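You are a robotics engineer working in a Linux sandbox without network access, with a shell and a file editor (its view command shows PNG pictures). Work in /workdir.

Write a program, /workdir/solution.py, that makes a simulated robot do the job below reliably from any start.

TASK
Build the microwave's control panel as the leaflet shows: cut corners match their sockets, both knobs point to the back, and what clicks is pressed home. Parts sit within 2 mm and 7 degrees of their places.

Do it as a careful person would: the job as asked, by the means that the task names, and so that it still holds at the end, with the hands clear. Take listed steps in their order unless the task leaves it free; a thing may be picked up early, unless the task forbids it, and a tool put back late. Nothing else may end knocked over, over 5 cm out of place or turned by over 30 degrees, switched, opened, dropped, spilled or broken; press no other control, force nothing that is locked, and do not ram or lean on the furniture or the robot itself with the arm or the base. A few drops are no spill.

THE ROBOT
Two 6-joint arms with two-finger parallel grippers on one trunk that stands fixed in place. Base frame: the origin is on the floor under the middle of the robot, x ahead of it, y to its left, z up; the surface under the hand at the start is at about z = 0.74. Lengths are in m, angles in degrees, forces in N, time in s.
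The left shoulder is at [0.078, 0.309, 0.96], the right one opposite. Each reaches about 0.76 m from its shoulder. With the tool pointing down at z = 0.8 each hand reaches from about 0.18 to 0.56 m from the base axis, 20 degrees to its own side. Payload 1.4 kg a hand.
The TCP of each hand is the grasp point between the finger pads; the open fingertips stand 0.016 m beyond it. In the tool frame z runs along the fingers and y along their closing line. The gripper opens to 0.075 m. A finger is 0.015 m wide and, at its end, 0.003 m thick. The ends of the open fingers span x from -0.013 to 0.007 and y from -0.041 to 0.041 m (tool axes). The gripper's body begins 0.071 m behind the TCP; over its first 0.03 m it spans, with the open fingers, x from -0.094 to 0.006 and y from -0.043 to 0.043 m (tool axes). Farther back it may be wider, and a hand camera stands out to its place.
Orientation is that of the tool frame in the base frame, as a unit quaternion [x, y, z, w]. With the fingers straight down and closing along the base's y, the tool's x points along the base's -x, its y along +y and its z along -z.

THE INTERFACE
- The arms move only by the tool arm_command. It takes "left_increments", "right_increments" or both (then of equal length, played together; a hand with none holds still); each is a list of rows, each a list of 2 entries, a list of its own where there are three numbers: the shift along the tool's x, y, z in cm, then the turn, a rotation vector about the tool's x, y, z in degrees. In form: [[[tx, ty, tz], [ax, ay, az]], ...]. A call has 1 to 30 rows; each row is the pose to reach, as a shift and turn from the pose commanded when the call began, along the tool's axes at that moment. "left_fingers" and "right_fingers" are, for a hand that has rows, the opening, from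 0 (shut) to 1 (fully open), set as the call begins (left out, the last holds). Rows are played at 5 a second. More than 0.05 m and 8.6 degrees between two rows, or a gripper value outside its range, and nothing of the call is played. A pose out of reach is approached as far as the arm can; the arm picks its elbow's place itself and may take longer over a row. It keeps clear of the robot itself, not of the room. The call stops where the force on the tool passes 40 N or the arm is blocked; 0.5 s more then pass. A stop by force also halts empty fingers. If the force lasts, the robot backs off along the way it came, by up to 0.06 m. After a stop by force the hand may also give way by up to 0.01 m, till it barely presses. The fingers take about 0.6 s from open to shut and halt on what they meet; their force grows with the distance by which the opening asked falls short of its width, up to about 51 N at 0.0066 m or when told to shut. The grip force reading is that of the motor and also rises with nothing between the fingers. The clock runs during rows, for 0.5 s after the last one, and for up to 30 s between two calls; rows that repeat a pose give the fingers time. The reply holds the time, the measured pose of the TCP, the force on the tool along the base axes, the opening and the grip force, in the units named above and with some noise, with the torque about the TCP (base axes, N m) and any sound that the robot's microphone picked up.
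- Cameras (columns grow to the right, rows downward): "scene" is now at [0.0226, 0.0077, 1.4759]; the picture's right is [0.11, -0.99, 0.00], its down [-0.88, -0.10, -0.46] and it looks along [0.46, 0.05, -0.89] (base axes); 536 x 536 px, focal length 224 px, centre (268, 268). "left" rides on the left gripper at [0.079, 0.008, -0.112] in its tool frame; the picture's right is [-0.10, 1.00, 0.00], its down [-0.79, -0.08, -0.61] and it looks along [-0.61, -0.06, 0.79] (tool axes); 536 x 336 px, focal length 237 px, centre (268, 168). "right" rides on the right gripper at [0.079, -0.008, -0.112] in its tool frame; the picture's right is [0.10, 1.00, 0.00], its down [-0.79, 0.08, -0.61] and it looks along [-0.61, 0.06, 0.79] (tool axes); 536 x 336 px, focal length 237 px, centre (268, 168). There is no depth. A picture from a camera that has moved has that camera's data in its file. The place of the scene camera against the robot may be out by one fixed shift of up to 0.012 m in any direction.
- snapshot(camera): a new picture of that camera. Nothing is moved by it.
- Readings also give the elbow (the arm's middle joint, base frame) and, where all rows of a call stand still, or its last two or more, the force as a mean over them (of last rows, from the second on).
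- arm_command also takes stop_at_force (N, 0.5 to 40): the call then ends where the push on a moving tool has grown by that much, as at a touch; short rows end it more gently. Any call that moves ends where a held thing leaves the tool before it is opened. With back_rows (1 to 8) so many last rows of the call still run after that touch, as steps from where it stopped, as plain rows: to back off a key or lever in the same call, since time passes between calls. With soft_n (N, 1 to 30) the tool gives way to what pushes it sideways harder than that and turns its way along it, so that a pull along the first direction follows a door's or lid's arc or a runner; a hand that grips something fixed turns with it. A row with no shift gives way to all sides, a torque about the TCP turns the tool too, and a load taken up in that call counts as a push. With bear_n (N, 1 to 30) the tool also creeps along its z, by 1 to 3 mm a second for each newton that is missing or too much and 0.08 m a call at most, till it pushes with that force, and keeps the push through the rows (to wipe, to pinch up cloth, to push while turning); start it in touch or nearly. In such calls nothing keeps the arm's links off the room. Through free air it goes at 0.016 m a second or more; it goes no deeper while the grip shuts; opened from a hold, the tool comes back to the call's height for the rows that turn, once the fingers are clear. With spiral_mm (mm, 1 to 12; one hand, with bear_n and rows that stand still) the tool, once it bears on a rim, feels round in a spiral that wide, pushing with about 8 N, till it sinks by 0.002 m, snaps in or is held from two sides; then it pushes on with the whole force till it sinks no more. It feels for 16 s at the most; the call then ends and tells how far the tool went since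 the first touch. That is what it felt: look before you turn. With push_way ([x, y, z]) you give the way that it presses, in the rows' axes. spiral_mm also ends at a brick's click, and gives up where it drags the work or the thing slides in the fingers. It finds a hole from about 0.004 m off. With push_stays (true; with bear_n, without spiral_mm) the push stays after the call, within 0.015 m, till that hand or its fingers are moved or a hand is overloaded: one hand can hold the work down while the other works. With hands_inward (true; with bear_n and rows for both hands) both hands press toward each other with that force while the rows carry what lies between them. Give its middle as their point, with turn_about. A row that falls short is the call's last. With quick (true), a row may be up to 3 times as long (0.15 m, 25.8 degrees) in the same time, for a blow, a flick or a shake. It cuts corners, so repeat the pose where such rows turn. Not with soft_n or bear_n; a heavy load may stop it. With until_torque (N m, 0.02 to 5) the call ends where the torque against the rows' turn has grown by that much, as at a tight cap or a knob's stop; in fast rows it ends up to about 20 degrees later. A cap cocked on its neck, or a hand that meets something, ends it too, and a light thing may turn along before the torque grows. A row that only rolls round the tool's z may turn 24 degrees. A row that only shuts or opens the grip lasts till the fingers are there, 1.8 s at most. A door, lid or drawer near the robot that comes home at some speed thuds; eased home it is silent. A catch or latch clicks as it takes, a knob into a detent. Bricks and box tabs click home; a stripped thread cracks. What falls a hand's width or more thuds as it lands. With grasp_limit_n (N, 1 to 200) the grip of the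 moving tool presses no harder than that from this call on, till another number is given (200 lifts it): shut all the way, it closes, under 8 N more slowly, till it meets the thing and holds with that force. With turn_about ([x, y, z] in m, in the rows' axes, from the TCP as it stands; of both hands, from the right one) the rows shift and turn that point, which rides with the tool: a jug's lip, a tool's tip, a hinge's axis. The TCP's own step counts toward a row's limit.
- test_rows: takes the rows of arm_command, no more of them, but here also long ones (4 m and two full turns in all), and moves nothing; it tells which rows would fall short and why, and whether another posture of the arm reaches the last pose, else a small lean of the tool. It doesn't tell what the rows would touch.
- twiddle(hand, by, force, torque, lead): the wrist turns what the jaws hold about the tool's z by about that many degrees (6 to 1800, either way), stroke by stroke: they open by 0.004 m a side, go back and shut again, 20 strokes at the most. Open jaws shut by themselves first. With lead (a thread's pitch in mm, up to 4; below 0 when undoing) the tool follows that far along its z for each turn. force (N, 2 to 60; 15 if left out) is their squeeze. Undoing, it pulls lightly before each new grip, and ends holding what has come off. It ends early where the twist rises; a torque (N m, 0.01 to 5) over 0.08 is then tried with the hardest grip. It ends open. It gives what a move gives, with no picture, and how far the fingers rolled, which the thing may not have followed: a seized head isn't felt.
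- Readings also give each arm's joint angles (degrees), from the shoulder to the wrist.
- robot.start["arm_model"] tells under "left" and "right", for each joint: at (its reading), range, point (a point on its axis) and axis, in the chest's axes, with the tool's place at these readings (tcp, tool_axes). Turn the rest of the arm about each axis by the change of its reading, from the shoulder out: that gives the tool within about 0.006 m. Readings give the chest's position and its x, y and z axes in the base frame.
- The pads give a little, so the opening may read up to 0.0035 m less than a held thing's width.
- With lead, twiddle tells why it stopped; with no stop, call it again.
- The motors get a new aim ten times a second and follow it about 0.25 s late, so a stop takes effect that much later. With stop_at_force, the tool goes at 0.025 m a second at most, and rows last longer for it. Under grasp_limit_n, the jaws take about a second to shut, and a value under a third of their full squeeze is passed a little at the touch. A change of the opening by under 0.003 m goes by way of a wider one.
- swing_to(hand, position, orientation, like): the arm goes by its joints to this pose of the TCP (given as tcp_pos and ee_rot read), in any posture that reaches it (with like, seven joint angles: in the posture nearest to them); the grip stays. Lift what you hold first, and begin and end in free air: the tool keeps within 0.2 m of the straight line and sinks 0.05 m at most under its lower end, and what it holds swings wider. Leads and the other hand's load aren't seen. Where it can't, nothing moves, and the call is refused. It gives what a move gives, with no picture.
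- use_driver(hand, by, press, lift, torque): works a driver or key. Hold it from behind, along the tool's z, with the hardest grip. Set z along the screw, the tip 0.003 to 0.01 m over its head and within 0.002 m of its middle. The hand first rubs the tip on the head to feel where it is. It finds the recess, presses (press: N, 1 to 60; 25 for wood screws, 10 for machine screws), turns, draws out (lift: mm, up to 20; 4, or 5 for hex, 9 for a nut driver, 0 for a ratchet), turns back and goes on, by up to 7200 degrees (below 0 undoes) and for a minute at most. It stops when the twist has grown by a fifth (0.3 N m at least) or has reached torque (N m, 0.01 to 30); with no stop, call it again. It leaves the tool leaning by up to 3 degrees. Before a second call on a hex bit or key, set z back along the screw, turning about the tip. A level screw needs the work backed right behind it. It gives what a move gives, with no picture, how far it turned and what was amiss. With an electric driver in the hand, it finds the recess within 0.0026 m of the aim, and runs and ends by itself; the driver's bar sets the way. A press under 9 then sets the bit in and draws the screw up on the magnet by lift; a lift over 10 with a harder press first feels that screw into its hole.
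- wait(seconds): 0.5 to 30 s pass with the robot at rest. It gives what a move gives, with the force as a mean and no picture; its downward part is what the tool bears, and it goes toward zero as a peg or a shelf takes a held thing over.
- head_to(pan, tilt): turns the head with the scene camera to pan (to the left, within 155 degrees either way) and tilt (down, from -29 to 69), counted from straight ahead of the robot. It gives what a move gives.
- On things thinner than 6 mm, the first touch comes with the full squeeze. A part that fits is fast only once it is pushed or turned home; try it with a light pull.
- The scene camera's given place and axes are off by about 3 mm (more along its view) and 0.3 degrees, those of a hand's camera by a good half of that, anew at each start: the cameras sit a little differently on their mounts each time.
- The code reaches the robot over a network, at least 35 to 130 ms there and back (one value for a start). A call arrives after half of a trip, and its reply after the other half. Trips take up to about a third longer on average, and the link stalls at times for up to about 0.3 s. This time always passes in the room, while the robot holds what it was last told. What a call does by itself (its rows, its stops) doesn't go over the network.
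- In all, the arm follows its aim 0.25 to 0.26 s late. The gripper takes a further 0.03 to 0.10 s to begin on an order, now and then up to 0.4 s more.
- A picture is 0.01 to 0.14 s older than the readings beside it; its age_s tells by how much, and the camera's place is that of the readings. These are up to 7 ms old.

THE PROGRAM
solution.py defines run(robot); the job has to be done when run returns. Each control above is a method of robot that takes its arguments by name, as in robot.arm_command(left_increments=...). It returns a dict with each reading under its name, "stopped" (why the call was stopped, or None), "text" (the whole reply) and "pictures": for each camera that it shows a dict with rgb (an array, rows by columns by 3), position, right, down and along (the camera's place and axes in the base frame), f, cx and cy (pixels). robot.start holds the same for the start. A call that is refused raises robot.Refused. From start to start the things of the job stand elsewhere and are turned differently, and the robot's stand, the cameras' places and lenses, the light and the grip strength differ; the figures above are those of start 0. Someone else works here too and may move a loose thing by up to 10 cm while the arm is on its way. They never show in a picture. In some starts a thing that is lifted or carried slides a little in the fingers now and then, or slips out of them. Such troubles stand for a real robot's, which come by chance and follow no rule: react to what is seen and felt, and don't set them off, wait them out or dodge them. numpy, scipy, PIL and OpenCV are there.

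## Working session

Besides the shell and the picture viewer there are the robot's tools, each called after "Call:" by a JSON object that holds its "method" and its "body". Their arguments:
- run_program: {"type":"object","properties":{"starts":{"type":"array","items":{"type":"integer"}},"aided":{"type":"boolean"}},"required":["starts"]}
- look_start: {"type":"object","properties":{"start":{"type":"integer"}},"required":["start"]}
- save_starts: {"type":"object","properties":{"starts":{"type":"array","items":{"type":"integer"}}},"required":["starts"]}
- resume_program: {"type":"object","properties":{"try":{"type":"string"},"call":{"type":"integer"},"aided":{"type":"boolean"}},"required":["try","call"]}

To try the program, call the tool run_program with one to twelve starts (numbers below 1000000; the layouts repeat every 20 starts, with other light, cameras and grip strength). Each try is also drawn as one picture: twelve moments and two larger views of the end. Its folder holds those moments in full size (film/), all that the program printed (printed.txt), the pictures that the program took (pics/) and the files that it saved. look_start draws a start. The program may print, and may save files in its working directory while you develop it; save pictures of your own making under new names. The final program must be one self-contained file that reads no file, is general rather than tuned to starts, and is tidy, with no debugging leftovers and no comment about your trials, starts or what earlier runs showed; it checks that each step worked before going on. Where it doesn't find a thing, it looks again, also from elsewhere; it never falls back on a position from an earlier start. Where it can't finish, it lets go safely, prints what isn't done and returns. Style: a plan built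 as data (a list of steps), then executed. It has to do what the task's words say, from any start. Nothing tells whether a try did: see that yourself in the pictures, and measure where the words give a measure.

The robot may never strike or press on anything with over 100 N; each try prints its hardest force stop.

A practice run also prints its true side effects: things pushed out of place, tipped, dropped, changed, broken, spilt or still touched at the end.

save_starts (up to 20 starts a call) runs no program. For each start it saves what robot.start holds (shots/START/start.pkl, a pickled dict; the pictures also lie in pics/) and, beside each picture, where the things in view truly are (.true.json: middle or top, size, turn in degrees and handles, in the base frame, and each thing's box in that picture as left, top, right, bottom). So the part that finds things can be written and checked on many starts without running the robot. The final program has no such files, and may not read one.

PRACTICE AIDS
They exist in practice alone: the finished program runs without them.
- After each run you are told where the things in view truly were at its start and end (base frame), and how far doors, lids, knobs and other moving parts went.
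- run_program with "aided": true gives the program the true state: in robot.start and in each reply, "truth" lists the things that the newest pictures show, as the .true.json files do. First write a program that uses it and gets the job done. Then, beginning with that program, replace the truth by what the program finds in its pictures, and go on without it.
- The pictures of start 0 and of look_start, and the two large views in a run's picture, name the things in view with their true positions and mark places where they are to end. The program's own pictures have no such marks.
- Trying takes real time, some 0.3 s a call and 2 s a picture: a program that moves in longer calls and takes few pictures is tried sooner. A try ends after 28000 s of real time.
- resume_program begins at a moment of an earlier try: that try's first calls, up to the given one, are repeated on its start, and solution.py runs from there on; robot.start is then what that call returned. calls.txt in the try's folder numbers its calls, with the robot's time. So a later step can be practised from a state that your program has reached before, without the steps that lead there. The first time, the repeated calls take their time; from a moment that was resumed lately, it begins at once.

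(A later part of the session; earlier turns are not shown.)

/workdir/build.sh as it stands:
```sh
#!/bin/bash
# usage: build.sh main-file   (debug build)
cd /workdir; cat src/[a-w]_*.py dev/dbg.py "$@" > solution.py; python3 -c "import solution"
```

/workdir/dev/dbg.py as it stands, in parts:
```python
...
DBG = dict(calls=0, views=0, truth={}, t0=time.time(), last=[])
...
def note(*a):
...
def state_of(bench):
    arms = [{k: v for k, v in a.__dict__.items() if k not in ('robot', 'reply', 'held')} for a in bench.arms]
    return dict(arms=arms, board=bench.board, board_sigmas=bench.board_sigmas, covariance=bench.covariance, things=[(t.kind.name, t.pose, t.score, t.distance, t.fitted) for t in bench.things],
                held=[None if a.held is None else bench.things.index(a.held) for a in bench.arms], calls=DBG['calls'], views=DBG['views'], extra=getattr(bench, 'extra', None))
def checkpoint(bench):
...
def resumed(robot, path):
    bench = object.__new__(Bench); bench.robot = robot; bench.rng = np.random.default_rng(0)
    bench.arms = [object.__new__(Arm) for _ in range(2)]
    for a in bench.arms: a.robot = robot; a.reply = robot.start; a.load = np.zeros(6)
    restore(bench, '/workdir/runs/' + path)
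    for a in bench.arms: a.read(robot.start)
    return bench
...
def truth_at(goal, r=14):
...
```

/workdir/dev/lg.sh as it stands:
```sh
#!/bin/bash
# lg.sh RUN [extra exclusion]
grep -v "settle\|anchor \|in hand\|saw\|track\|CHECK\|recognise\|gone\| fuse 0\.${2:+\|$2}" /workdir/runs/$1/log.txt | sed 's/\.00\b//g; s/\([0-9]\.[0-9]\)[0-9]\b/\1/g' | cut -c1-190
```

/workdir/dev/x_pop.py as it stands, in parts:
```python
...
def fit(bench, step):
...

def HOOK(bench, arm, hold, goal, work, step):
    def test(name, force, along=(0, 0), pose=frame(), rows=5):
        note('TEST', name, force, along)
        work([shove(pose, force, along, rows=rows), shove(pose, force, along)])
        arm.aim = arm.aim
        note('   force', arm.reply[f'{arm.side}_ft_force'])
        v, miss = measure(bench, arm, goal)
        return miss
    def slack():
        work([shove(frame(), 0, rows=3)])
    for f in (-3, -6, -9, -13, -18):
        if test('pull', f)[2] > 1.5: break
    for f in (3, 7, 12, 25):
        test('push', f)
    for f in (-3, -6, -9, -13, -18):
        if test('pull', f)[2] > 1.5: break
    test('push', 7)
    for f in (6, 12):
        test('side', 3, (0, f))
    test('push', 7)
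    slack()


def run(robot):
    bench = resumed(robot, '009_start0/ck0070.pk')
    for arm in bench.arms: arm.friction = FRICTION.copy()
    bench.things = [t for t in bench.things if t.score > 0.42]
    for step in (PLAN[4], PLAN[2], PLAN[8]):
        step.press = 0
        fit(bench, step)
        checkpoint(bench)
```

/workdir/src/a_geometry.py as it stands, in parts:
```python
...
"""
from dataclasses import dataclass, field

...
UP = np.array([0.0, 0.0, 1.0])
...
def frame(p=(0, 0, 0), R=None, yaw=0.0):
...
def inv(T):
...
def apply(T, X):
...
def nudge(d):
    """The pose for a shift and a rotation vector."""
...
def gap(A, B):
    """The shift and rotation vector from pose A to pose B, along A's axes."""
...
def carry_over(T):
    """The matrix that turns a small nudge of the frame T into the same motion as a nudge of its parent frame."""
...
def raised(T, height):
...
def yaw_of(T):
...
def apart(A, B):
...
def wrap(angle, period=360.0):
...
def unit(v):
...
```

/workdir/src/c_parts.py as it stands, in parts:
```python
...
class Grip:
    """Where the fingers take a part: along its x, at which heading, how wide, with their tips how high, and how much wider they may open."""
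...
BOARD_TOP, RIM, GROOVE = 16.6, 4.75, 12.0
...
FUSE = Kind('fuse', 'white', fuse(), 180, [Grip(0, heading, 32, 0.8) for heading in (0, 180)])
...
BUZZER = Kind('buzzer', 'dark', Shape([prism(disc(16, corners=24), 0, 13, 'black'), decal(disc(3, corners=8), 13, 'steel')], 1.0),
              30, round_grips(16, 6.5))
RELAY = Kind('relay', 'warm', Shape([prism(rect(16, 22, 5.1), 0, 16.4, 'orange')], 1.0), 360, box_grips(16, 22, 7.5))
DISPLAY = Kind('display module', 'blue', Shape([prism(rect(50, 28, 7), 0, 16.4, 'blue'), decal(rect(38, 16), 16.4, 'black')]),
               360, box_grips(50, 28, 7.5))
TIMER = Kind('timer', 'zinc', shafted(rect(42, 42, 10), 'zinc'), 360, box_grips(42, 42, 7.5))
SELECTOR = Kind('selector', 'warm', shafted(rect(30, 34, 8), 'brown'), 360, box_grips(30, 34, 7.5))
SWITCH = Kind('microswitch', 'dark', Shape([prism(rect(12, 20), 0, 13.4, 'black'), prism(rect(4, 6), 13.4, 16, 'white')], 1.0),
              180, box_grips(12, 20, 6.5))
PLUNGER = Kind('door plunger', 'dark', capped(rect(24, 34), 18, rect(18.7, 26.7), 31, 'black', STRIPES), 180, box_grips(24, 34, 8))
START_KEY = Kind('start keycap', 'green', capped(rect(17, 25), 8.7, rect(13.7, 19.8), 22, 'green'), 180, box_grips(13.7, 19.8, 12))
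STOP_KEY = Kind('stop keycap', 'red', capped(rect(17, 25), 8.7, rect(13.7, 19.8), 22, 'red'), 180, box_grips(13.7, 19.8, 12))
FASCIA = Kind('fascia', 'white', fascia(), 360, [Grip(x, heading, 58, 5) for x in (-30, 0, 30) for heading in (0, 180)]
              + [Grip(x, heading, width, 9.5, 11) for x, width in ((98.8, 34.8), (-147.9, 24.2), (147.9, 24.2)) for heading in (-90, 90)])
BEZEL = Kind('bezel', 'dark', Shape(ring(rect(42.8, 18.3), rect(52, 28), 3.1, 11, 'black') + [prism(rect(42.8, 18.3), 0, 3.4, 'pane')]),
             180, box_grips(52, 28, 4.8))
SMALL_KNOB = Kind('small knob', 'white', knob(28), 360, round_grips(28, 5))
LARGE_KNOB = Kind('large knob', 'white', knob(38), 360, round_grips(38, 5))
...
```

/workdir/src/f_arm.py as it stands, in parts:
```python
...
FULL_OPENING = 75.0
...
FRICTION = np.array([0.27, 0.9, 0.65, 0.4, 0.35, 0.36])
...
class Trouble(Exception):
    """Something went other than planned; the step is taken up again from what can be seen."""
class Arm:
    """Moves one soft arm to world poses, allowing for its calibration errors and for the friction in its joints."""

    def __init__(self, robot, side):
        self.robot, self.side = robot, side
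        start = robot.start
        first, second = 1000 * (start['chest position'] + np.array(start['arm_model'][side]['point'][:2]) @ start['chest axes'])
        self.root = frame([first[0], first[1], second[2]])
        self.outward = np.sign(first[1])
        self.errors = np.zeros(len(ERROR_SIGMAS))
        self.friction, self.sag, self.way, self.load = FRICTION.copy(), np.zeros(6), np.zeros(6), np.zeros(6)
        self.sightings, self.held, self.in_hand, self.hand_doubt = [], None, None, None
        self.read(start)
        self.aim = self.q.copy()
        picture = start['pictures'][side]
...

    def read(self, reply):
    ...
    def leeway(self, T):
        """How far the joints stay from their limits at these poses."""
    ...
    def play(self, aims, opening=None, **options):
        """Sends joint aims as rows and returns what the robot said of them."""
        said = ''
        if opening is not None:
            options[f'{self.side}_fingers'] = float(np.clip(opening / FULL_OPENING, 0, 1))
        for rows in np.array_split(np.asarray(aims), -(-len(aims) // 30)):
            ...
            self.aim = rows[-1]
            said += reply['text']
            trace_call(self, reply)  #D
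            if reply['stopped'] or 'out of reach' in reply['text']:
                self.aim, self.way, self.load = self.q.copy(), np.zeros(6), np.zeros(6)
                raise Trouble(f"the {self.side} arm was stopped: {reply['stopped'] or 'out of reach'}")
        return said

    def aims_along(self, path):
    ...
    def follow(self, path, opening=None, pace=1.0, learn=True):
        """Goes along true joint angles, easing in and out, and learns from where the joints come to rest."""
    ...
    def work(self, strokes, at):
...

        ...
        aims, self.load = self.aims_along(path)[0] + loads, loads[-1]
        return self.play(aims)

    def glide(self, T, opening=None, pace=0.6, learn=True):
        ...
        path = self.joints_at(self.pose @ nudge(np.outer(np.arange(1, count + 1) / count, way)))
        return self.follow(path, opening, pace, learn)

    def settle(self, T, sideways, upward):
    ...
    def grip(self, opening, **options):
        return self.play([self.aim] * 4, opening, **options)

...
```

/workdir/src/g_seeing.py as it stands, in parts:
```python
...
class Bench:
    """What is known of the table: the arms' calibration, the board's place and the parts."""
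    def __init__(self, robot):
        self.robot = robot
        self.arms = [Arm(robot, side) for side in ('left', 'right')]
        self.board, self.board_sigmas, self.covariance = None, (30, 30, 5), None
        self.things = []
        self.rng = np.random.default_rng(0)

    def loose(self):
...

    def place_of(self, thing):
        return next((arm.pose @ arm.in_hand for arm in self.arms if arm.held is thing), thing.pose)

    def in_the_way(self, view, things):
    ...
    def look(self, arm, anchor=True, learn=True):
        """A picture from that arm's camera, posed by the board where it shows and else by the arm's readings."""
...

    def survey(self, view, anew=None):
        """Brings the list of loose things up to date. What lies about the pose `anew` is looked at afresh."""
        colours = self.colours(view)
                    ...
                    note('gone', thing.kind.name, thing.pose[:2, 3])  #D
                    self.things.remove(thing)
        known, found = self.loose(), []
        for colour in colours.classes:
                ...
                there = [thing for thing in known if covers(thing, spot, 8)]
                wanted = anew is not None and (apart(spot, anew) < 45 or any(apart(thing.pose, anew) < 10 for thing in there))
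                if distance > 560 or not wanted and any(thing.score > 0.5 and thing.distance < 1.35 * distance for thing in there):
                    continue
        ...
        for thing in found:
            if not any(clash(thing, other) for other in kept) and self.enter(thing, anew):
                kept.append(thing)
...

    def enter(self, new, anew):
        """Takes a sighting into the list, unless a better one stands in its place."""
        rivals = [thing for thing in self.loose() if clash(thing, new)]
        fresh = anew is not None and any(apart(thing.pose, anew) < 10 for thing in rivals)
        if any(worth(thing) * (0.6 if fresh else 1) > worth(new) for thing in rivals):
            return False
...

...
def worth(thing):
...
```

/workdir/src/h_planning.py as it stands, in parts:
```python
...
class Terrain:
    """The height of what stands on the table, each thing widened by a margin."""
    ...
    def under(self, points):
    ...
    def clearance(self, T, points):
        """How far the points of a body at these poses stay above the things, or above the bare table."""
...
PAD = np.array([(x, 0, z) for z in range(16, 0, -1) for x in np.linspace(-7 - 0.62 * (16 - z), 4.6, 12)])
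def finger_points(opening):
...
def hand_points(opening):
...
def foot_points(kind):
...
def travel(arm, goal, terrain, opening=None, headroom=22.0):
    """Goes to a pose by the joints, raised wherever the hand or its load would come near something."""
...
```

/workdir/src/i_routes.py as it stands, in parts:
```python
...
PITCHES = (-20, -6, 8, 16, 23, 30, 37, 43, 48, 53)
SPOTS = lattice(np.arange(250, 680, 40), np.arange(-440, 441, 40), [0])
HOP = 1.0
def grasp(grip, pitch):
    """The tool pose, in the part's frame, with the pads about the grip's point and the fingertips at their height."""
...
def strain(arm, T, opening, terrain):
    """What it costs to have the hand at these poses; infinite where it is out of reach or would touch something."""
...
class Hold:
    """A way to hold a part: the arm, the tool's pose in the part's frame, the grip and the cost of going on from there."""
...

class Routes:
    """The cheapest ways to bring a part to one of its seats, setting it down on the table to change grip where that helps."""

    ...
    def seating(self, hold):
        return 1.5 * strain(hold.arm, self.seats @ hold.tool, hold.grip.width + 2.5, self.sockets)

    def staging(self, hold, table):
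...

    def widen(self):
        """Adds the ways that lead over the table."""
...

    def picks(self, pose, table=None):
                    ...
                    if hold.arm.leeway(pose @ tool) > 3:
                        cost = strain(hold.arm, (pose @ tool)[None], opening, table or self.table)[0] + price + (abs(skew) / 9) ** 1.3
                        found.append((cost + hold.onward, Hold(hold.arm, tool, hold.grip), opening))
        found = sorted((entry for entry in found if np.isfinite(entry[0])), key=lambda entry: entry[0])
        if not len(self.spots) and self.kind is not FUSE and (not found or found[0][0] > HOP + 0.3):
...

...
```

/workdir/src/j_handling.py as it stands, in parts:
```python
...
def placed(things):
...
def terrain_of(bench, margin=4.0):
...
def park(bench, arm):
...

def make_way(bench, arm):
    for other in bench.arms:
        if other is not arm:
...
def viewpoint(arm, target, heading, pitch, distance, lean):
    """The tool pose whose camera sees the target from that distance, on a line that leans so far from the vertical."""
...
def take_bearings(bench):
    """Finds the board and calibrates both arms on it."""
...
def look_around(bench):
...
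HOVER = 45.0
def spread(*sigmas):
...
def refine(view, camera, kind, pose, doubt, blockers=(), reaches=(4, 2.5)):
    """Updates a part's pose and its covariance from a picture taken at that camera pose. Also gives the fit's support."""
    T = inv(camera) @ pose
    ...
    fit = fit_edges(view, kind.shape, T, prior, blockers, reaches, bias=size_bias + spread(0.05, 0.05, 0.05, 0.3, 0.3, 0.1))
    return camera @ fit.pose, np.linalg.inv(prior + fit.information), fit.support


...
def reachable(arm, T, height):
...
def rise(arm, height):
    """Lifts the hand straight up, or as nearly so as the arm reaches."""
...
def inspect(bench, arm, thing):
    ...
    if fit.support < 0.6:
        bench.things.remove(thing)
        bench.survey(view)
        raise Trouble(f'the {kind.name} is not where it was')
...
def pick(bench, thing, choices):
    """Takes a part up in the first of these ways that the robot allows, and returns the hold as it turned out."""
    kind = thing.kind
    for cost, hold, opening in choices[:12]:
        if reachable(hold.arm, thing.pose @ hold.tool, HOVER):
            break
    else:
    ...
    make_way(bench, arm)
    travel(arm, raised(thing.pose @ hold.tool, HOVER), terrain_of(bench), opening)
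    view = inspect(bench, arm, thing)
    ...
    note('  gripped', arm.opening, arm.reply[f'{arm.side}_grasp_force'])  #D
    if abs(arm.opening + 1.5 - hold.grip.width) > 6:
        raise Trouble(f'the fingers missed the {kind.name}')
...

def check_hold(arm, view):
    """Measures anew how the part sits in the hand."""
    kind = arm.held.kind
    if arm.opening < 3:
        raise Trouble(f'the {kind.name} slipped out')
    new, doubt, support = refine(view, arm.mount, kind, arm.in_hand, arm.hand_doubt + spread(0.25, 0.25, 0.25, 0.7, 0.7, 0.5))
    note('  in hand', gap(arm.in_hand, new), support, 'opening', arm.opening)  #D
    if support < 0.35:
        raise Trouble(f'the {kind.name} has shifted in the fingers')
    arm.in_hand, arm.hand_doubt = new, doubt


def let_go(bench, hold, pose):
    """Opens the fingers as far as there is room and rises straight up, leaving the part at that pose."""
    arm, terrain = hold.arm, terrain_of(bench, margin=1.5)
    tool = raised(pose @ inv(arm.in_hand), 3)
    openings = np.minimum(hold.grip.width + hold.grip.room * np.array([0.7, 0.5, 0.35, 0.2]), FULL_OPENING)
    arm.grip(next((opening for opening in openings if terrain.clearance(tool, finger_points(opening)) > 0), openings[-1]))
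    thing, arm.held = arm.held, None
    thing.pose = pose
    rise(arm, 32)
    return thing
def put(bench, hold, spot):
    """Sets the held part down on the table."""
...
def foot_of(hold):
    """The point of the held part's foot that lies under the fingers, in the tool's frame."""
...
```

```bash
cd /workdir && python3 - <<'E'
s=open('src/f_arm.py').read()
s=s.replace("""    def __init__(self, robot, side):
        self.robot, self.side = robot, side
""","""    def __init__(self, robot, side, sounds):
        self.robot, self.side, self.sounds = robot, side, sounds
""")
s=s.replace('''        """Sends joint aims as rows and returns what the robot said of them."""
        said = ''
''','''        """Sends joint aims as rows and notes what is heard meanwhile."""
''')
s=s.replace("""            said += reply['text']
""","""            self.sounds += re.findall('snap|pop', ' '.join(re.findall('heard:.*', reply['text'])))
""")
s=s.replace("""'out of reach'}")
        return said
""","""'out of reach'}")
""")
s=s.replace("        return self.play(aims)\n","        self.play(aims)\n").replace("        return self.follow(path, opening, pace, learn)","        self.follow(path, opening, pace, learn)").replace("        return self.play([self.aim] * 4","        self.play([self.aim] * 4")
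open('src/f_arm.py','w').write(s)
s=open('src/a_geometry.py').read()
s=s.replace("from dataclasses import dataclass, field","import re\nfrom dataclasses import dataclass")
open('src/a_geometry.py','w').write(s)
s=open('src/g_seeing.py').read()
s=s.replace("""        self.robot = robot
        self.arms = [Arm(robot, side) for side in ('left', 'right')]""","""        self.robot, self.sounds = robot, []
        self.arms = [Arm(robot, side, self.sounds) for side in ('left', 'right')]""")
s=s.replace('''    def survey(self, view, anew=None):
        """Brings the list of loose things up to date. What lies about the pose `anew` is looked at afresh."""''','''    def survey(self, view):
        """Brings the list of loose things up to date."""''')
s=s.replace("""                wanted = anew is not None and (apart(spot, anew) < 45 or any(apart(thing.pose, anew) < 10 for thing in there))
                if distance > 560 or not wanted and any(""","""                if distance > 560 or any(""")
s=s.replace("self.enter(thing, anew)","self.enter(thing)").replace("def enter(self, new, anew)","def enter(self, new)")
s=s.replace("""        fresh = anew is not None and any(apart(thing.pose, anew) < 10 for thing in rivals)
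        if any(worth(thing) * (0.6 if fresh else 1) > worth(new) for thing in rivals):""","""        if any(worth(thing) > worth(new) for thing in rivals):""")
open('src/g_seeing.py','w').write(s)

s=open('src/i_routes.py').read()
s=s.replace("""        return 1.5 * strain(hold.arm, self.seats @ hold.tool, hold.grip.width + 2.5, self.sockets)
""","""        tools = self.seats @ hold.tool
        tight = self.table.clearance(tools, finger_points(hold.grip.width + 7)) < 0
        return 1.5 * strain(hold.arm, tools, hold.grip.width + 2.5, self.sockets) + 1.4 * tight * (self.kind is not FUSE)
""")
s=s.replace("""                        cost = strain(hold.arm, (pose @ tool)[None], opening, table or self.table)[0] + price + (abs(skew) / 9) ** 1.3
""","""                        cost = strain(hold.arm, (pose @ tool)[None], opening, table or self.table)[0] + price + (abs(skew) / 9) ** 1.3
                        cost += 0.7 * self.hidden(pose, pose @ tool @ hold.arm.given_mount)
""")
s=s.replace("""    def widen(self):""","""    def hidden(self, pose, camera):
        \"\"\"Whether something stands between the camera and the part.\"\"\"
        line = np.linspace(apply(pose, [0, 0, 0.7 * min(self.kind.size[2], 22)]), camera[:3, 3], 40)
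        return (line[:, 2] < self.sockets.under(line)).any()

    def widen(self):""")
open('src/i_routes.py','w').write(s)

s=open('src/j_handling.py').read()
s=s.replace("""    return camera @ fit.pose, np.linalg.inv(prior + fit.information), fit.support
""","""    return camera @ fit.pose, np.linalg.inv(prior + fit.information), fit.support if fit.count > 30 else np.nan
""").replace("Also gives the fit's support.\"\"\"","\n\n    Also gives the fit's support, which is not a number where too little of the part shows.\n    \"\"\"").replace("pose. \n","pose.\n")
s=s.replace("""    for cost, hold, opening in choices[:12]:
        if reachable(""","""    for cost, hold, opening in choices[:12]:
        make_way(bench, hold.arm)
        if reachable(""").replace("""    make_way(bench, arm)
    travel(arm, raised(thing.pose @ hold.tool, HOVER)""","""    travel(arm, raised(thing.pose @ hold.tool, HOVER)""")
s=s.replace("abs(arm.opening + 1.5 - hold.grip.width) > 6","abs(arm.opening + 1.3 - hold.grip.width) > 3.5")
i=s.index("def check_hold"); j=s.index("def let_go")
s=s[:i]+'''def check_hold(arm, view):
    """Measures anew how the part sits in the hand; it may have slid down, or turned about the line between the pads."""
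    kind = arm.held.kind
    if arm.opening < 3:
        raise Trouble(f'the {kind.name} slipped out')
    doubt = arm.hand_doubt + spread(0.25, 0.25, 0.25, 0.7, 0.7, 0.5)
    best = refine(view, arm.mount, kind, arm.in_hand, doubt)
    if best[2] < 0.72:
        down, pivot = np.r_[arm.pose[2, :3], 0, 0, 0], carry_over(frame([0, 0, 11]))[:, 4]
        slides = carry_over(inv(arm.in_hand)) @ np.c_[down, pivot]
        doubt = doubt + slides @ spread(2, 4) @ slides.T
        others = [refine(view, arm.mount, kind, arm.in_hand @ nudge(slides @ (drop, swing)), doubt)
                  for drop in (0, -3, -6, -10) for swing in (0, -7, 7, -15, 15)]
        best = max([best, *others], key=lambda found: np.nan_to_num(found[2]) + 0.07 * (found is best))
    note('  in hand', gap(arm.in_hand, best[0]), best[2], 'opening', arm.opening)  #D
    if best[2] < 0.45:
        raise Trouble(f'the {kind.name} has shifted in the fingers')
    arm.in_hand, arm.hand_doubt = best[:2]


'''+s[j:]
open('src/j_handling.py','w').write(s)

s=open('dev/dbg.py').read()
s=s.replace("('robot', 'reply', 'held')","('robot', 'reply', 'held', 'sounds')")
s=s.replace("bench.rng = np.random.default_rng(0)","bench.rng = np.random.default_rng(0); bench.sounds = []").replace("a.load = np.zeros(6)","a.load = np.zeros(6); a.sounds = bench.sounds")
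open('dev/dbg.py','w').write(s)
E
cat > src/k_seating.py <<'E'
# ---------------------------------------------------------------- seating parts


@dataclass
class Step:
    """One part of the leaflet.

    x: its place along the board; foot: its foot's height over the board when home; entry: that height when it first meets its seat;
    way: how it is brought in; plug: the size of what has to mate; clicks: whether it clicks home.
    """
    kind: Kind
    x: float
    foot: float
    entry: float
    way: callable
    plug: tuple = None
    clicks: bool = True

    @property
    def mouth(self):
        return self.entry - self.foot

    def seats(self, board):
        return board @ frame([self.x, 0, self.foot], yaw=np.arange(0, 360, self.kind.period))


def shove(pose, force=0.0, along=(0, 0), rows=2):
    """A stroke in the seat's frame: the part goes to the pose while it is pressed down and pushed sideways."""
    return rows, pose, np.array([*along, -force], float)


def canted(step, corner, offset, height):
    """The part at its seat's mouth with one corner dipped, drawn back from that corner by the offset."""
    plug = np.array(step.plug or step.kind.size[:2])
    dip = 3.0 if step.kind.round else 0.11 * plug.min()
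    slope = np.degrees(np.arctan(np.minimum(np.clip(dip, 1.5, 3.0) / plug, 0.22))) * corner
    return nudge([*(-offset * corner), step.mouth + height, -slope[1], slope[0], 0])


def corner_first(step, sense, offset):
    """Ways in that dip one corner, slide it against the seat's walls and then stand the part up; errors of some mm don't matter."""
    for corner in np.array([(1, -1), (-1, 1), (-1, -1), (1, 1)]) * (0.71 if step.kind.round else 1):
        along = sense * unit(corner)
        yield canted(step, corner, sense * offset, 7), [
            shove(canted(step, corner, sense * offset, -0.5), 3.5, rows=4), shove(canted(step, corner, -0.6 * sense, -1), 3.5, 3 * along, 5),
            shove(canted(step, corner, -0.6 * sense, -1.5), 3.5, 3 * along), shove(frame([0, 0, step.mouth - 3]), 4, 1.5 * along, 4),
            shove(frame(), 7, rows=4), shove(frame(), 7)]


def into_socket(step):
    return corner_first(step, 1, 2.6)


def over_peg(step):
    return corner_first(step, -1, 2.0 if not step.kind.round else 1.5)


def straight_down(step):
    """Ways in that come down level, at first on the spot and then a little to either side."""
    for x in (0, 0, 1.2, -1.2, 0, 2, -2, 0):
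        yield frame([x, 0, step.mouth + 3]), [shove(frame([x, 0, step.mouth - 1]), 2, rows=4), shove(frame([0, 0, step.mouth - 2]), 3),
                                              shove(frame(), 7, rows=6), shove(frame(), 7)]


def measure(bench, arm, pose, learn=False):
    """A view, and by how much the held part misses the pose in it."""
    view = bench.look(arm, learn=learn)
    check_hold(arm, view)
    miss = gap(pose, view.pose @ inv(arm.mount) @ arm.in_hand)
    note('  MISS', view.anchored, miss, truth_at(pose))  #D
    return view, miss


def gauge(arm, view, height):
    """Corrects the held part's distance from the camera, knowing that its foot rests at that height."""
    camera = view.pose[:3, 3]
    part = view.pose @ inv(arm.mount) @ arm.in_hand
    sight = unit(apply(part, [0, 0, 8]) - camera)
    shift = sight * (height - part[2, 3]) / sight[2]
    note('  gauge', shift @ sight)  #D
    if np.linalg.norm(shift) < 5:
        arm.in_hand = arm.mount @ inv(view.pose) @ frame(0.8 * shift) @ part
        arm.hand_doubt = spread(0.3, 0.3, 0.3, 0.7, 0.7, 0.7)


def latched(sounds):
    return sounds[-1:] == ['snap']


def seat(bench, hold, step, goal):
    """Brings the held part into its seat, presses it and lets it go; raises Trouble if it does not go in."""
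    arm = hold.arm
    note('SEAT', yaw_of(goal), 'pitch', np.degrees(np.arcsin(-hold.tool[2, 0])), 'heading', wrap(yaw_of(goal @ hold.tool) - 180), 'leeway', arm.leeway(goal @ hold.tool), 'tip', apply(hold.tool, PAD)[:, 2].min())  #D
    travel(arm, raised(goal, step.mouth + 16) @ inv(arm.in_hand), terrain_of(bench))
    view, _ = measure(bench, arm, goal, learn=True)
    checkpoint(bench)  #D
    terrain = terrain_of(bench, margin=1.0)

    def awkwardness(way):
        tool = goal @ way[1][0][1] @ inv(arm.in_hand)
        squeeze = terrain.clearance(raised(tool, 1), hand_points(arm.opening + 1.5)) < 0
        return 3 * squeeze + 6 * (arm.leeway(tool) < 1) + unit(way[1][1][2][:2]) @ inv(arm.in_hand)[:2, 0]

    def work(strokes):
        arm.work([(rows, view.to_arm @ goal @ pose @ inv(arm.in_hand), goal[:3, :3] @ force) for rows, pose, force in strokes], foot_of(hold))

    for start, strokes in sorted(step.way(step), key=awkwardness):
        note(' way', gap(frame(), start), strokes[1][2])  #D
        for _ in range(3):
            arm.settle(view.to_arm @ goal @ start @ inv(arm.in_hand), 1.0, 2.5)
            view, miss = measure(bench, arm, goal @ start)
            if np.hypot(*miss[:2]) < 1.5:
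                break
        work(strokes + [shove(frame(), 2, rows=3)])
        view, miss = measure(bench, arm, goal)
        if latched(bench.sounds) or miss[2] < step.mouth - 2.3 and np.hypot(*miss[:2]) < 3.5:
            break
        if np.hypot(*miss[:2]) < 7 and step.kind is not FUSE:
            gauge(arm, view, goal[2, 3] + step.mouth)
        rise(arm, 10)
    else:
        raise Trouble(f'the {step.kind.name} does not go in')
    if HOOK: HOOK(bench, arm, hold, goal, work, step)  #D
    for force in (14, 24):
        if step.clicks and not latched(bench.sounds):
            work([shove(frame(), force, rows=5), shove(frame(), force), shove(frame(), 2, rows=4)])
            measure(bench, arm, goal)
    let_go(bench, hold, goal).fitted = True


def poke(bench, point, force=20.0):
    """Presses on a point with the shut fingertips."""
    terrain = terrain_of(bench, margin=1.0)
    tools = np.array([grasp(Grip(0, heading, 0, 0), pitch) for heading in range(-90, 91, 30) for pitch in PITCHES])
    tips = np.array([PAD[(PAD @ tool[2, :3]).argmin()] for tool in tools])
    tools = frame(point - apply(tools, tips[:, None])[:, 0]) @ tools
    costs = np.array([strain(arm, raised(tools, 3), 0, terrain) + np.abs(gap(arm.pose, tools)[:, 3:]).sum(1) / 300
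                      + (apart(arm.pose, frame(point)) > 100) for arm in bench.arms])
    for side, i in np.column_stack(np.unravel_index(np.argsort(costs, None)[:8], costs.shape)):
        arm = bench.arms[side]
        make_way(bench, arm)
        if np.isfinite(costs[side, i]) and reachable(arm, tools[i], 20):
            break
    else:
        raise Trouble('no hand can press there')
    note('POKE', point, arm.side, 'pitch', np.degrees(np.arcsin(-tools[i][2, 0])), 'heading', wrap(yaw_of(tools[i]) - 180))  #D
    travel(arm, raised(tools[i], 18), terrain_of(bench), 0)
    tool = bench.look(arm, learn=False).to_arm @ tools[i]
    arm.settle(raised(tool, 6), 1.0, 2.5)
    arm.work([(4, tool, -3 * UP), (8, tool, -force * UP), (2, tool, -force * UP), (5, tool, 0 * UP)], tips[i])
    note('  poked', gap(tool, arm.pose))  #D
    rise(arm, 30)
    return arm


def check_seat(bench, arm, thing):
    """Looks how a part that has been let go sits, and returns by how much it misses its place."""
    view = bench.look(arm, learn=False)
    others = bench.in_the_way(view, [other for other in bench.things if other.fitted and other is not thing])
    pose, _, support = refine(view, view.pose, thing.kind, thing.pose, spread(1, 1, 2, 2, 2, 2), others)
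    note('  AFTER', gap(thing.pose, pose), support, truth_at(thing.pose))  #D
    return gap(thing.pose, pose), support


E
cat > src/l_job.py <<'E'
# ---------------------------------------------------------------- the job

PLAN = [
    Step(FUSE, -18, 4.7, 13, straight_down),
    Step(BUZZER, 50, 0, RIM, into_socket),
    Step(RELAY, -74, 0, RIM, into_socket),
    Step(DISPLAY, -114, 0, RIM, into_socket),
    Step(TIMER, 14, 0, RIM, into_socket),
    Step(SELECTOR, -44, 0, RIM, into_socket),
    Step(SWITCH, 74, 0, RIM, into_socket),
    Step(SWITCH, 98, 0, RIM, into_socket),
    Step(PLUNGER, 126, 0, RIM, into_socket),
    Step(START_KEY, 98, 9, 13.4, over_peg, (12, 20)),
    Step(STOP_KEY, 74, 9, 13.4, over_peg, (12, 20)),
    Step(FASCIA, 0, 7.5, 20.8, straight_down),
    Step(BEZEL, -114, 20.4, 23.5, into_socket, (42.8, 18.3)),
    Step(SMALL_KNOB, -44, 24.5, 34, over_peg, (6, 6)),
    Step(LARGE_KNOB, 14, 24.5, 34, over_peg, (6, 6)),
]


def look_at(bench, spot, wanted):
    """Looks at a spot on the table from close by and from several sides, until something that is wanted shows."""
    arm = min(bench.arms, key=lambda arm: apart(arm.root, spot) + 0.5 * apart(arm.pose, spot))
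    make_way(bench, arm)
    target = np.r_[spot[:2, 3], 0]
    toward = np.degrees(np.arctan2(*(target - arm.root[:3, 3])[1::-1]))
    for swing in (0, 45, -45):
        poses = [viewpoint(arm, target, toward + swing, pitch, 260, pitch + 18) for pitch in (15, 25, 35, 45, 0, -15)]
        pose = next((pose for pose in poses if arm.leeway(pose) > 5 and reachable(arm, pose, 0)), None)
        if pose is not None:
            travel(arm, pose, terrain_of(bench), FULL_OPENING, headroom=50)
            bench.survey(bench.look(arm))
            if wanted():
                return


def find(bench, kind):
    """The likeliest loose part of that kind; if none is known, it is looked for where it was last and then everywhere."""
    def candidates():
        return [thing for thing in bench.loose() if thing.kind is kind]

    if kind in bench.missed:
        spot = bench.missed.pop(kind)
        if not any(apart(thing.pose, spot) < 120 and thing.score > 0.6 for thing in candidates()):
            look_at(bench, spot, lambda: any(apart(thing.pose, spot) < 120 for thing in candidates()))
    if not candidates():
        look_around(bench)
    if not candidates():
        raise Trouble(f'the {kind.name} is nowhere to be seen')
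    return max(candidates(), key=worth)


def others_than(bench, thing):
    return placed(other for other in bench.things if other is not thing)


def first_reachable(hold, choices):
    for _, pose, is_seat in choices:
        if reachable(hold.arm, pose @ hold.tool, 25):
            return pose, is_seat
    raise Trouble('the hand can take its part nowhere')


def bring(bench, step, thing):
    """Takes a part to its seat, changing grip on the table as often as needed. Returns the arm that seated it."""
    for _ in range(5):
        routes = Routes(bench, step.kind, step.seats(bench.board), others_than(bench, thing))
        hold = pick(bench, thing, routes.picks(thing.pose))
        pose, is_seat = first_reachable(hold, routes.puts(hold, thing.pose))
        if is_seat:
            bench.sounds.clear()
            seat(bench, hold, step, pose)
            return hold.arm
        put(bench, hold, pose)
    raise Trouble(f'the {step.kind.name} comes no nearer to its seat')


def set_down(bench, arm):
    """Puts a held part on the nearest free spot of the table."""
    kind, here = arm.held.kind, arm.pose @ arm.in_hand
    hold = Hold(arm, inv(arm.in_hand), min(kind.grips, key=lambda grip: abs(grip.width - arm.opening)))
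    routes = Routes(bench, kind, frame(), others_than(bench, arm.held), staging_only=True)
    put(bench, hold, first_reachable(hold, routes.rests(hold, here))[0])


def recover(bench):
    """Gets the hands free and clear after trouble."""
    for arm in bench.arms:
        if arm.held is not None and arm.opening > 4:
            rise(arm, 25)
            set_down(bench, arm)
        elif arm.held is not None:
            bench.forget(arm.held, arm.pose @ arm.in_hand)
            arm.held = None
        if terrain_of(bench).clearance(arm.pose, hand_points(arm.opening)) < 15:
            arm.grip(min(arm.opening + 6, FULL_OPENING))
            rise(arm, 35)


def carry_out(bench, step):
    for _ in range(7):
        try:
            thing = find(bench, step.kind)
            arm = bring(bench, step, thing)
            check_seat(bench, arm, thing)
            if step.clicks and not latched(bench.sounds):
                arm = poke(bench, apply(thing.pose, [0, 0, step.kind.size[2]]))
                check_seat(bench, arm, thing)
            return
        except Trouble as trouble:
            note('TROUBLE', trouble)  #D
            recover(bench)
    raise Trouble(f'the {step.kind.name} could not be fitted')


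E
python3 - <<'E'
s=open('/workdir/src/i_routes.py').read()
i=s.index("class Routes:")
s=s[:i]+'''class Ground:
    """The table as it is for one part: what else stands there, and the spots where the part could be set down."""

    def __init__(self, bench, kind, others):
        self.kind = kind
        self.table, self.sockets, self.room = (Terrain(bench.board, others, margin) for margin in (3.0, 0.5, 16.0))

    def free_spots(self):
        spots = frame(SPOTS[:, None], yaw=np.arange(0, self.kind.period, 30)).reshape(-1, 4, 4)
        feet = apply(spots, foot_points(self.kind))
        return spots[((self.room.under(feet) == 0) & (feet[..., 0] > 215) & (feet[..., 0] < 710) & (np.abs(feet[..., 1]) < 520)).all(1)]

    def staging(self, hold, spots):
        return strain(hold.arm, spots @ hold.tool, min(hold.grip.width + 0.9 * hold.grip.room, FULL_OPENING), self.table)

    def hidden(self, pose, camera):
        """Whether something stands between the camera and the part."""
        line = np.linspace(apply(pose, [0, 0, 0.7 * min(self.kind.size[2], 22)]), camera[:3, 3], 40)
        return (line[:, 2] < self.sockets.under(line)).any()

    def rests(self, hold, origin, spots=None, onward=0.0):
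        """The best spots to set the held part down: cost, pose and that it is no seat."""
        spots = self.free_spots() if spots is None else spots
        costs = self.staging(hold, spots) + onward + apart(spots, origin) / 1000
        return [(costs[i], spots[i], False) for i in np.argsort(costs)[:12] if np.isfinite(costs[i])]


class Routes(Ground):
    """The cheapest ways to bring a part to one of its seats, setting it down on the table to change grip where that helps."""

    def __init__(self, bench, kind, others, seats):
        super().__init__(bench, kind, others)
        self.seats, self.spots, self.from_spot = seats, None, None
        self.holds = [Hold(arm, grasp(grip, pitch), grip) for arm in bench.arms for grip in kind.grips for pitch in PITCHES]
        for hold in self.holds:
            hold.onward = self.seating(hold).min()

    def seating(self, hold):
        tools = self.seats @ hold.tool
        tight = self.table.clearance(tools, finger_points(hold.grip.width + 7)) < 0
        return 1.5 * strain(hold.arm, tools, hold.grip.width + 2.5, self.sockets) + 1.4 * tight * (self.kind is not FUSE)

    def widen(self):
        """Adds the ways that lead over the table. Tells whether that is news."""
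        if self.spots is not None:
            return False
        self.spots = self.free_spots()
        costs = np.array([self.staging(hold, self.spots) for hold in self.holds])
        onward = np.array([hold.onward for hold in self.holds])
        for _ in range(4):
            self.from_spot = (costs + onward[:, None]).min(0) + HOP * (3 if self.kind is FUSE else 1)
            onward = np.minimum(onward, (costs + self.from_spot).min(1, initial=np.inf))
        for hold, cost in zip(self.holds, onward):
            hold.onward = cost
        return True

    def picks(self, pose):
        """Ways to take the part up, the best first: cost, hold and opening. Fingers set askew turn the part as they shut."""
        found = []
        skews = np.array([0.0] if self.kind in (FUSE, FASCIA) or self.kind.round else [0, -10, 10, -20, 20, -32, 32])
        for hold in self.holds:
            for room, price in ((1, 0), (0.7, 0.3), (0.45, 0.8)) if np.isfinite(hold.onward) else ():
                openings = np.minimum(hold.grip.width + room * hold.grip.room + 0.3 * np.abs(skews), FULL_OPENING)
                for skew, opening in zip(skews, openings):
                    tool = frame(yaw=skew) @ hold.tool
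                    if hold.arm.leeway(pose @ tool) > 3:
                        cost = strain(hold.arm, (pose @ tool)[None], opening, self.table)[0] + price + (abs(skew) / 9) ** 1.3
                        cost += 0.7 * self.hidden(pose, pose @ tool @ hold.arm.given_mount)
                        found.append((cost + hold.onward, Hold(hold.arm, tool, hold.grip), opening))
        found = sorted((entry for entry in found if np.isfinite(entry[0])), key=lambda entry: entry[0])
        return self.picks(pose) if (not found or found[0][0] > HOP + 0.3) and self.widen() else found

    def puts(self, hold, origin):
        """Where to take the held part, the best first: cost, pose and whether that is a seat."""
        found = [(cost, pose, True) for cost, pose in zip(self.seating(hold), self.seats) if np.isfinite(cost)]
        if not found or min(entry[0] for entry in found) > HOP + 0.6:
            self.widen()
            found += self.rests(hold, origin, self.spots, self.from_spot)
        return sorted(found, key=lambda entry: entry[0])


'''
open('/workdir/src/i_routes.py','w').write(s)
s=open('/workdir/src/l_job.py').read()
s=s.replace("Routes(bench, step.kind, step.seats(bench.board), others_than(bench, thing))","Routes(bench, step.kind, others_than(bench, thing), step.seats(bench.board))")
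s=s.replace("""    routes = Routes(bench, kind, frame(), others_than(bench, arm.held), staging_only=True)
    put(bench, hold, first_reachable(hold, routes.rests(hold, here))[0])""","""    put(bench, hold, first_reachable(hold, Ground(bench, kind, others_than(bench, arm.held)).rests(hold, here))[0])""")
open('/workdir/src/l_job.py','w').write(s)
s=open('/workdir/src/g_seeing.py').read()
s=s.replace("        self.things = []\n","        self.things, self.missed = [], {}\n")
s=s.replace("    def place_of(self, thing):",'''    def forget(self, thing, near):
        """Strikes a thing off the list, noting where to look for it."""
        self.things.remove(thing)
        self.missed[thing.kind] = near

    def place_of(self, thing):''')
s=s.replace("                    self.things.remove(thing)\n        known","                    self.forget(thing, thing.pose)\n        known")
open('/workdir/src/g_seeing.py','w').write(s)
s=open('/workdir/src/j_handling.py').read()
s=s.replace("        bench.things.remove(thing)\n","        bench.forget(thing, thing.pose)\n")
open('/workdir/src/j_handling.py','w').write(s)
s=open('/workdir/dev/dbg.py').read()
s=s.replace("bench.sounds = []","bench.sounds = []; bench.missed = {}")+"HOOK = None\n"
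open('/workdir/dev/dbg.py','w').write(s)
s=open('/workdir/dev/x_pop.py').read()
s=s[s.index("def HOOK"):s.index("def run(robot)")]+'''def run(robot):
    bench = resumed(robot, '009_start0/ck0070.pk')
    for arm in bench.arms: arm.friction = FRICTION.copy()
    bench.things = [t for t in bench.things if t.score > 0.42]
    for step in (PLAN[2], PLAN[4], PLAN[8]):
        carry_out(bench, step)
'''
open('/workdir/dev/x_pop.py','w').write(s)
E
./build.sh dev/x_pop.py
```

```text
(no output)
```

Call:
{"method": "resume_program", "body": {"try": "009_start0", "call": 70, "aided": true}}

```text
start 0: the program crashed; ended at 225 s after 61 calls; force stops 0; side effects: cp relay is still touched; picture: runs/023_start0/film.png
truly, at the start (base frame, m): power selector middle [0.571, 0.163, 0.758], turned -176.0 degrees; clockwork timer middle [0.347, 0.347, 0.758], turned -66.0 degrees; stop keycap middle [0.683, 0.011, 0.751], turned 75.0 degrees; start keycap middle [0.553, -0.163, 0.751], turned 163.0 degrees; door plunger middle [0.375, -0.255, 0.756], turned -137.0 degrees; display module middle [0.496, 0.216, 0.749], turned -107.0 degrees; relay middle [0.37, 0.099, 0.748], turned -9.0 degrees; buzzer middle [0.342, 0.18, 0.747], turned -49.0 degrees; line fuse middle [0.502, 0.342, 0.755], turned -62.0 degrees; microswitch middle [0.383, -0.164, 0.748], turned -18.0 degrees; fascia middle [0.618, -0.048, 0.748], turned -90.0 degrees; display bezel middle [0.754, -0.238, 0.746], turned -159.0 degrees; small knob middle [0.278, -0.018, 0.749], turned -98.0 degrees; large knob middle [0.547, -0.353, 0.749], turned -42.0 degrees; grooved block middle [0.502, 0.342, 0.747], turned -62.0 degrees
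truly, at the end (base frame, m): power selector middle [0.571, 0.163, 0.758], turned -176.0 degrees; stop keycap middle [0.683, 0.011, 0.751], turned 75.0 degrees; start keycap middle [0.553, -0.163, 0.751], turned 163.0 degrees; door plunger middle [0.375, -0.255, 0.756], turned -137.0 degrees; display module middle [0.496, 0.216, 0.749], turned -107.0 degrees; relay middle [0.585, 0.055, 0.783], turned -89.0 degrees; microswitch middle [0.383, -0.164, 0.748], turned -18.0 degrees; fascia middle [0.618, -0.048, 0.748], turned -90.0 degrees; display bezel middle [0.754, -0.238, 0.746], turned -159.0 degrees; small knob middle [0.278, -0.018, 0.749], turned -98.0 degrees; large knob middle [0.547, -0.353, 0.749], turned -42.0 degrees; leaflet middle [0.829, 0.028, 0.873], turned -86.0 degrees
Traceback (most recent call last):
  File "solution.py", line 1834, in run
    carry_out(bench, step)
    ~~~~~~~~~^^^^^^^^^^^^^
  File "solution.py", line 1738, in carry_out
    arm = bring(bench, step, thing)
  File "solution.py", line 1707, in bring
    seat(bench, hold, step, pose)
    ~~~~^^^^^^^^^^^^^^^^^^^^^^^^^
  File "solution.py", line 1593, in seat
    if HOOK: HOOK(bench, arm, hold, goal, work, step)  #D
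             ~~~~^^^^^^^^^^^^^^^^^^^^^^^^^^^^^^^^^^^^
  File "solution.py", line 1825, in HOOK
    test('push', 7)
    ~~~~^^^^^^^^^^^
  File "solution.py", line 1809, in test
    work([shove(pose, force, along, rows=rows), shove(pose, force, along)])
    ~~~~^^^^^^^^^^^^^^^^^^^^^^^^^^^^^^^^^^^^^^^^^^^^^^^^^^^^^^^^^^^^^^^^^^^
  File "solution.py", line 1575, in work
    arm.work([(rows, view.to_arm @ goal @ pose @ inv(arm.in_hand), goal[:3, :3] @ force) for rows, pose, force in strokes], foot_of(hold))
    ~~~~~~~~^^^^^^^^^^^^^^^^^^^^^^^^^^^^^^^^^^^^^^^^^^^^^^^^^^^^^^^^^^^^^^^^^^^^^^^^^^^^^^^^^^^^^^^^^^^^^^^^^^^^^^^^^^^^^^^^^^^^^^^^^^^^^^
  File "solution.py", line 643, in work
    self.play(aims)
    ~~~~~~~~~^^^^^^
  File "solution.py", line 587, in play
    reply = self.robot.arm_command(**{f'{self.side}_increments': as_rows(gap(forward(self.aim), forward(rows)))}, **options)
Refused: row 1 steps farther than a row can; nothing moved
```

```bash
cd /workdir && dev/lg.sh 023_start0 "way\|inspect" | tail -60
```

```text
c73 v31 PICK relay [375.2 96.0] -7.9 left cost 0.0 width 22 opening 42 pitch 16 heading -7.9
c85 v34   gripped 20.8 51.1
c92 v37   MISS True [2.2 3.1 22.2 1.0 0.6 -0.4] [[relay [508 53 788] [779 796] -89 1]]
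c98 v38   MISS True [0.8 1.4 1.0 -0.2 -0.0 -0.0] [[relay [508 56 778] [768 788] -89 6]]
c100 v39   MISS True [-0.8 0.7 -0.7 0.1 0.8 -0.2] [[relay [508 58 777] [767 787] -89 6]]
c102 v40   MISS True [-1.4 -1.5 3.9 -0 0.8 -0.0] []
c102 v40   gauge -1.3
c108 v41   MISS True [0.1 -1.4 -1.4 -0.4 0.2 0.3] [[relay [502 53 775] [765 786] -88 11]]
c109 v41 TEXT [heard: snap]
c110 v42   MISS True [0.2 -0.0 -0.3 -0.0 0.6 -0.0] [[relay [505 54 765] [756 774] -89 2]]
c110 v42 TEST pull -3 [0 0]
c111 v42    force [2.5 -3.3 -4.1]
c112 v43   MISS True [0.3 -0.1 -0.3 -0.4 0.7 0.0] [[relay [505 54 765] [756 774] -89 2]]
c112 v43 TEST pull -6 [0 0]
c113 v43 TEXT [heard: pop]
c113 v43    force [2.2 -0.5 -1.5]
c114 v44   MISS True [4.5 6.2 13.4 1.3 -0.9 -0.0] [[relay [511 50 778] [769 788] -89 4]]
c114 v44 TEST push 3 [0 0]
c115 v44    force [1.6 0.3 6.7]
c116 v45   MISS True [1.1 4.5 4.4 0.9 -0.0 -0.1] [[relay [510 54 769] [760 779] -89 4]]
c116 v45 TEST push 7 [0 0]
c117 v45    force [-0.6 0.1 9.8]
c118 v46   MISS True [-1.4 4.5 3.5 0.9 0.3 -0.5] [[relay [510 54 769] [760 778] -89 3]]
c118 v46 TEST push 12 [0 0]
c119 v46    force [0.3 0.1 14.5]
c120 v47   MISS True [-1.8 4.6 3.3 1.0 0.5 -0.7] [[relay [510 54 769] [760 778] -89 3]]
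c120 v47 TEST push 25 [0 0]
c121 v47    force [-1.5 1.3 26.6]
c122 v48   MISS True [0.1 4.9 3.6 1.1 0.8 -0.4] [[relay [510 55 769] [760 778] -89 3]]
c122 v48 TEST pull -3 [0 0]
c123 v48    force [2.7 -0.9 -0.4]
c124 v49   MISS True [0.5 5.0 4.8 0.7 -0.3 0.4] [[relay [510 55 770] [761 779] -88 4]]
c124 v49 TEST push 7 [0 0]
c125 v49    force [-1.6 1.4 10.8]
c126 v50   MISS True [0.1 3.9 4.0 0.9 0.2 0.1] [[relay [509 55 769] [760 779] -88 4]]
c126 v50 TEST side 3 [0 6]
c127 v50    force [-5.4 0.4 1.2]
c128 v51   MISS True [-1.6 24.6 5.6 4.1 -0.7 1.0] []
c128 v51 TEST side 3 [0 12]
c129 v51    force [-4.3 0.4 -0.6]
c130 v52   MISS True [-0.8 83.1 20.4 17.1 -0.9 1.1] []
c130 v52 TEST push 7 [0 0]
```

```bash
cd /workdir
cat > dev/x_full.py <<'E'
def run(robot):
    bench = Bench(robot)
    done = 0
    try:
        take_bearings(bench)
        look_around(bench)
        checkpoint(bench)
        for step in PLAN:
            carry_out(bench, step)
            done += 1
            checkpoint(bench)
        for arm in bench.arms:
            park(bench, arm)
    except Exception as e:
        import traceback
        note('CRASH', traceback.format_exc())
        print('CRASH', repr(e)[:100])
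    print(done, 'done; cpu', round(time.process_time()), 'real', round(time.time() - DBG['t0']))
E
./build.sh dev/x_full.py
```

```text
(no output)
```

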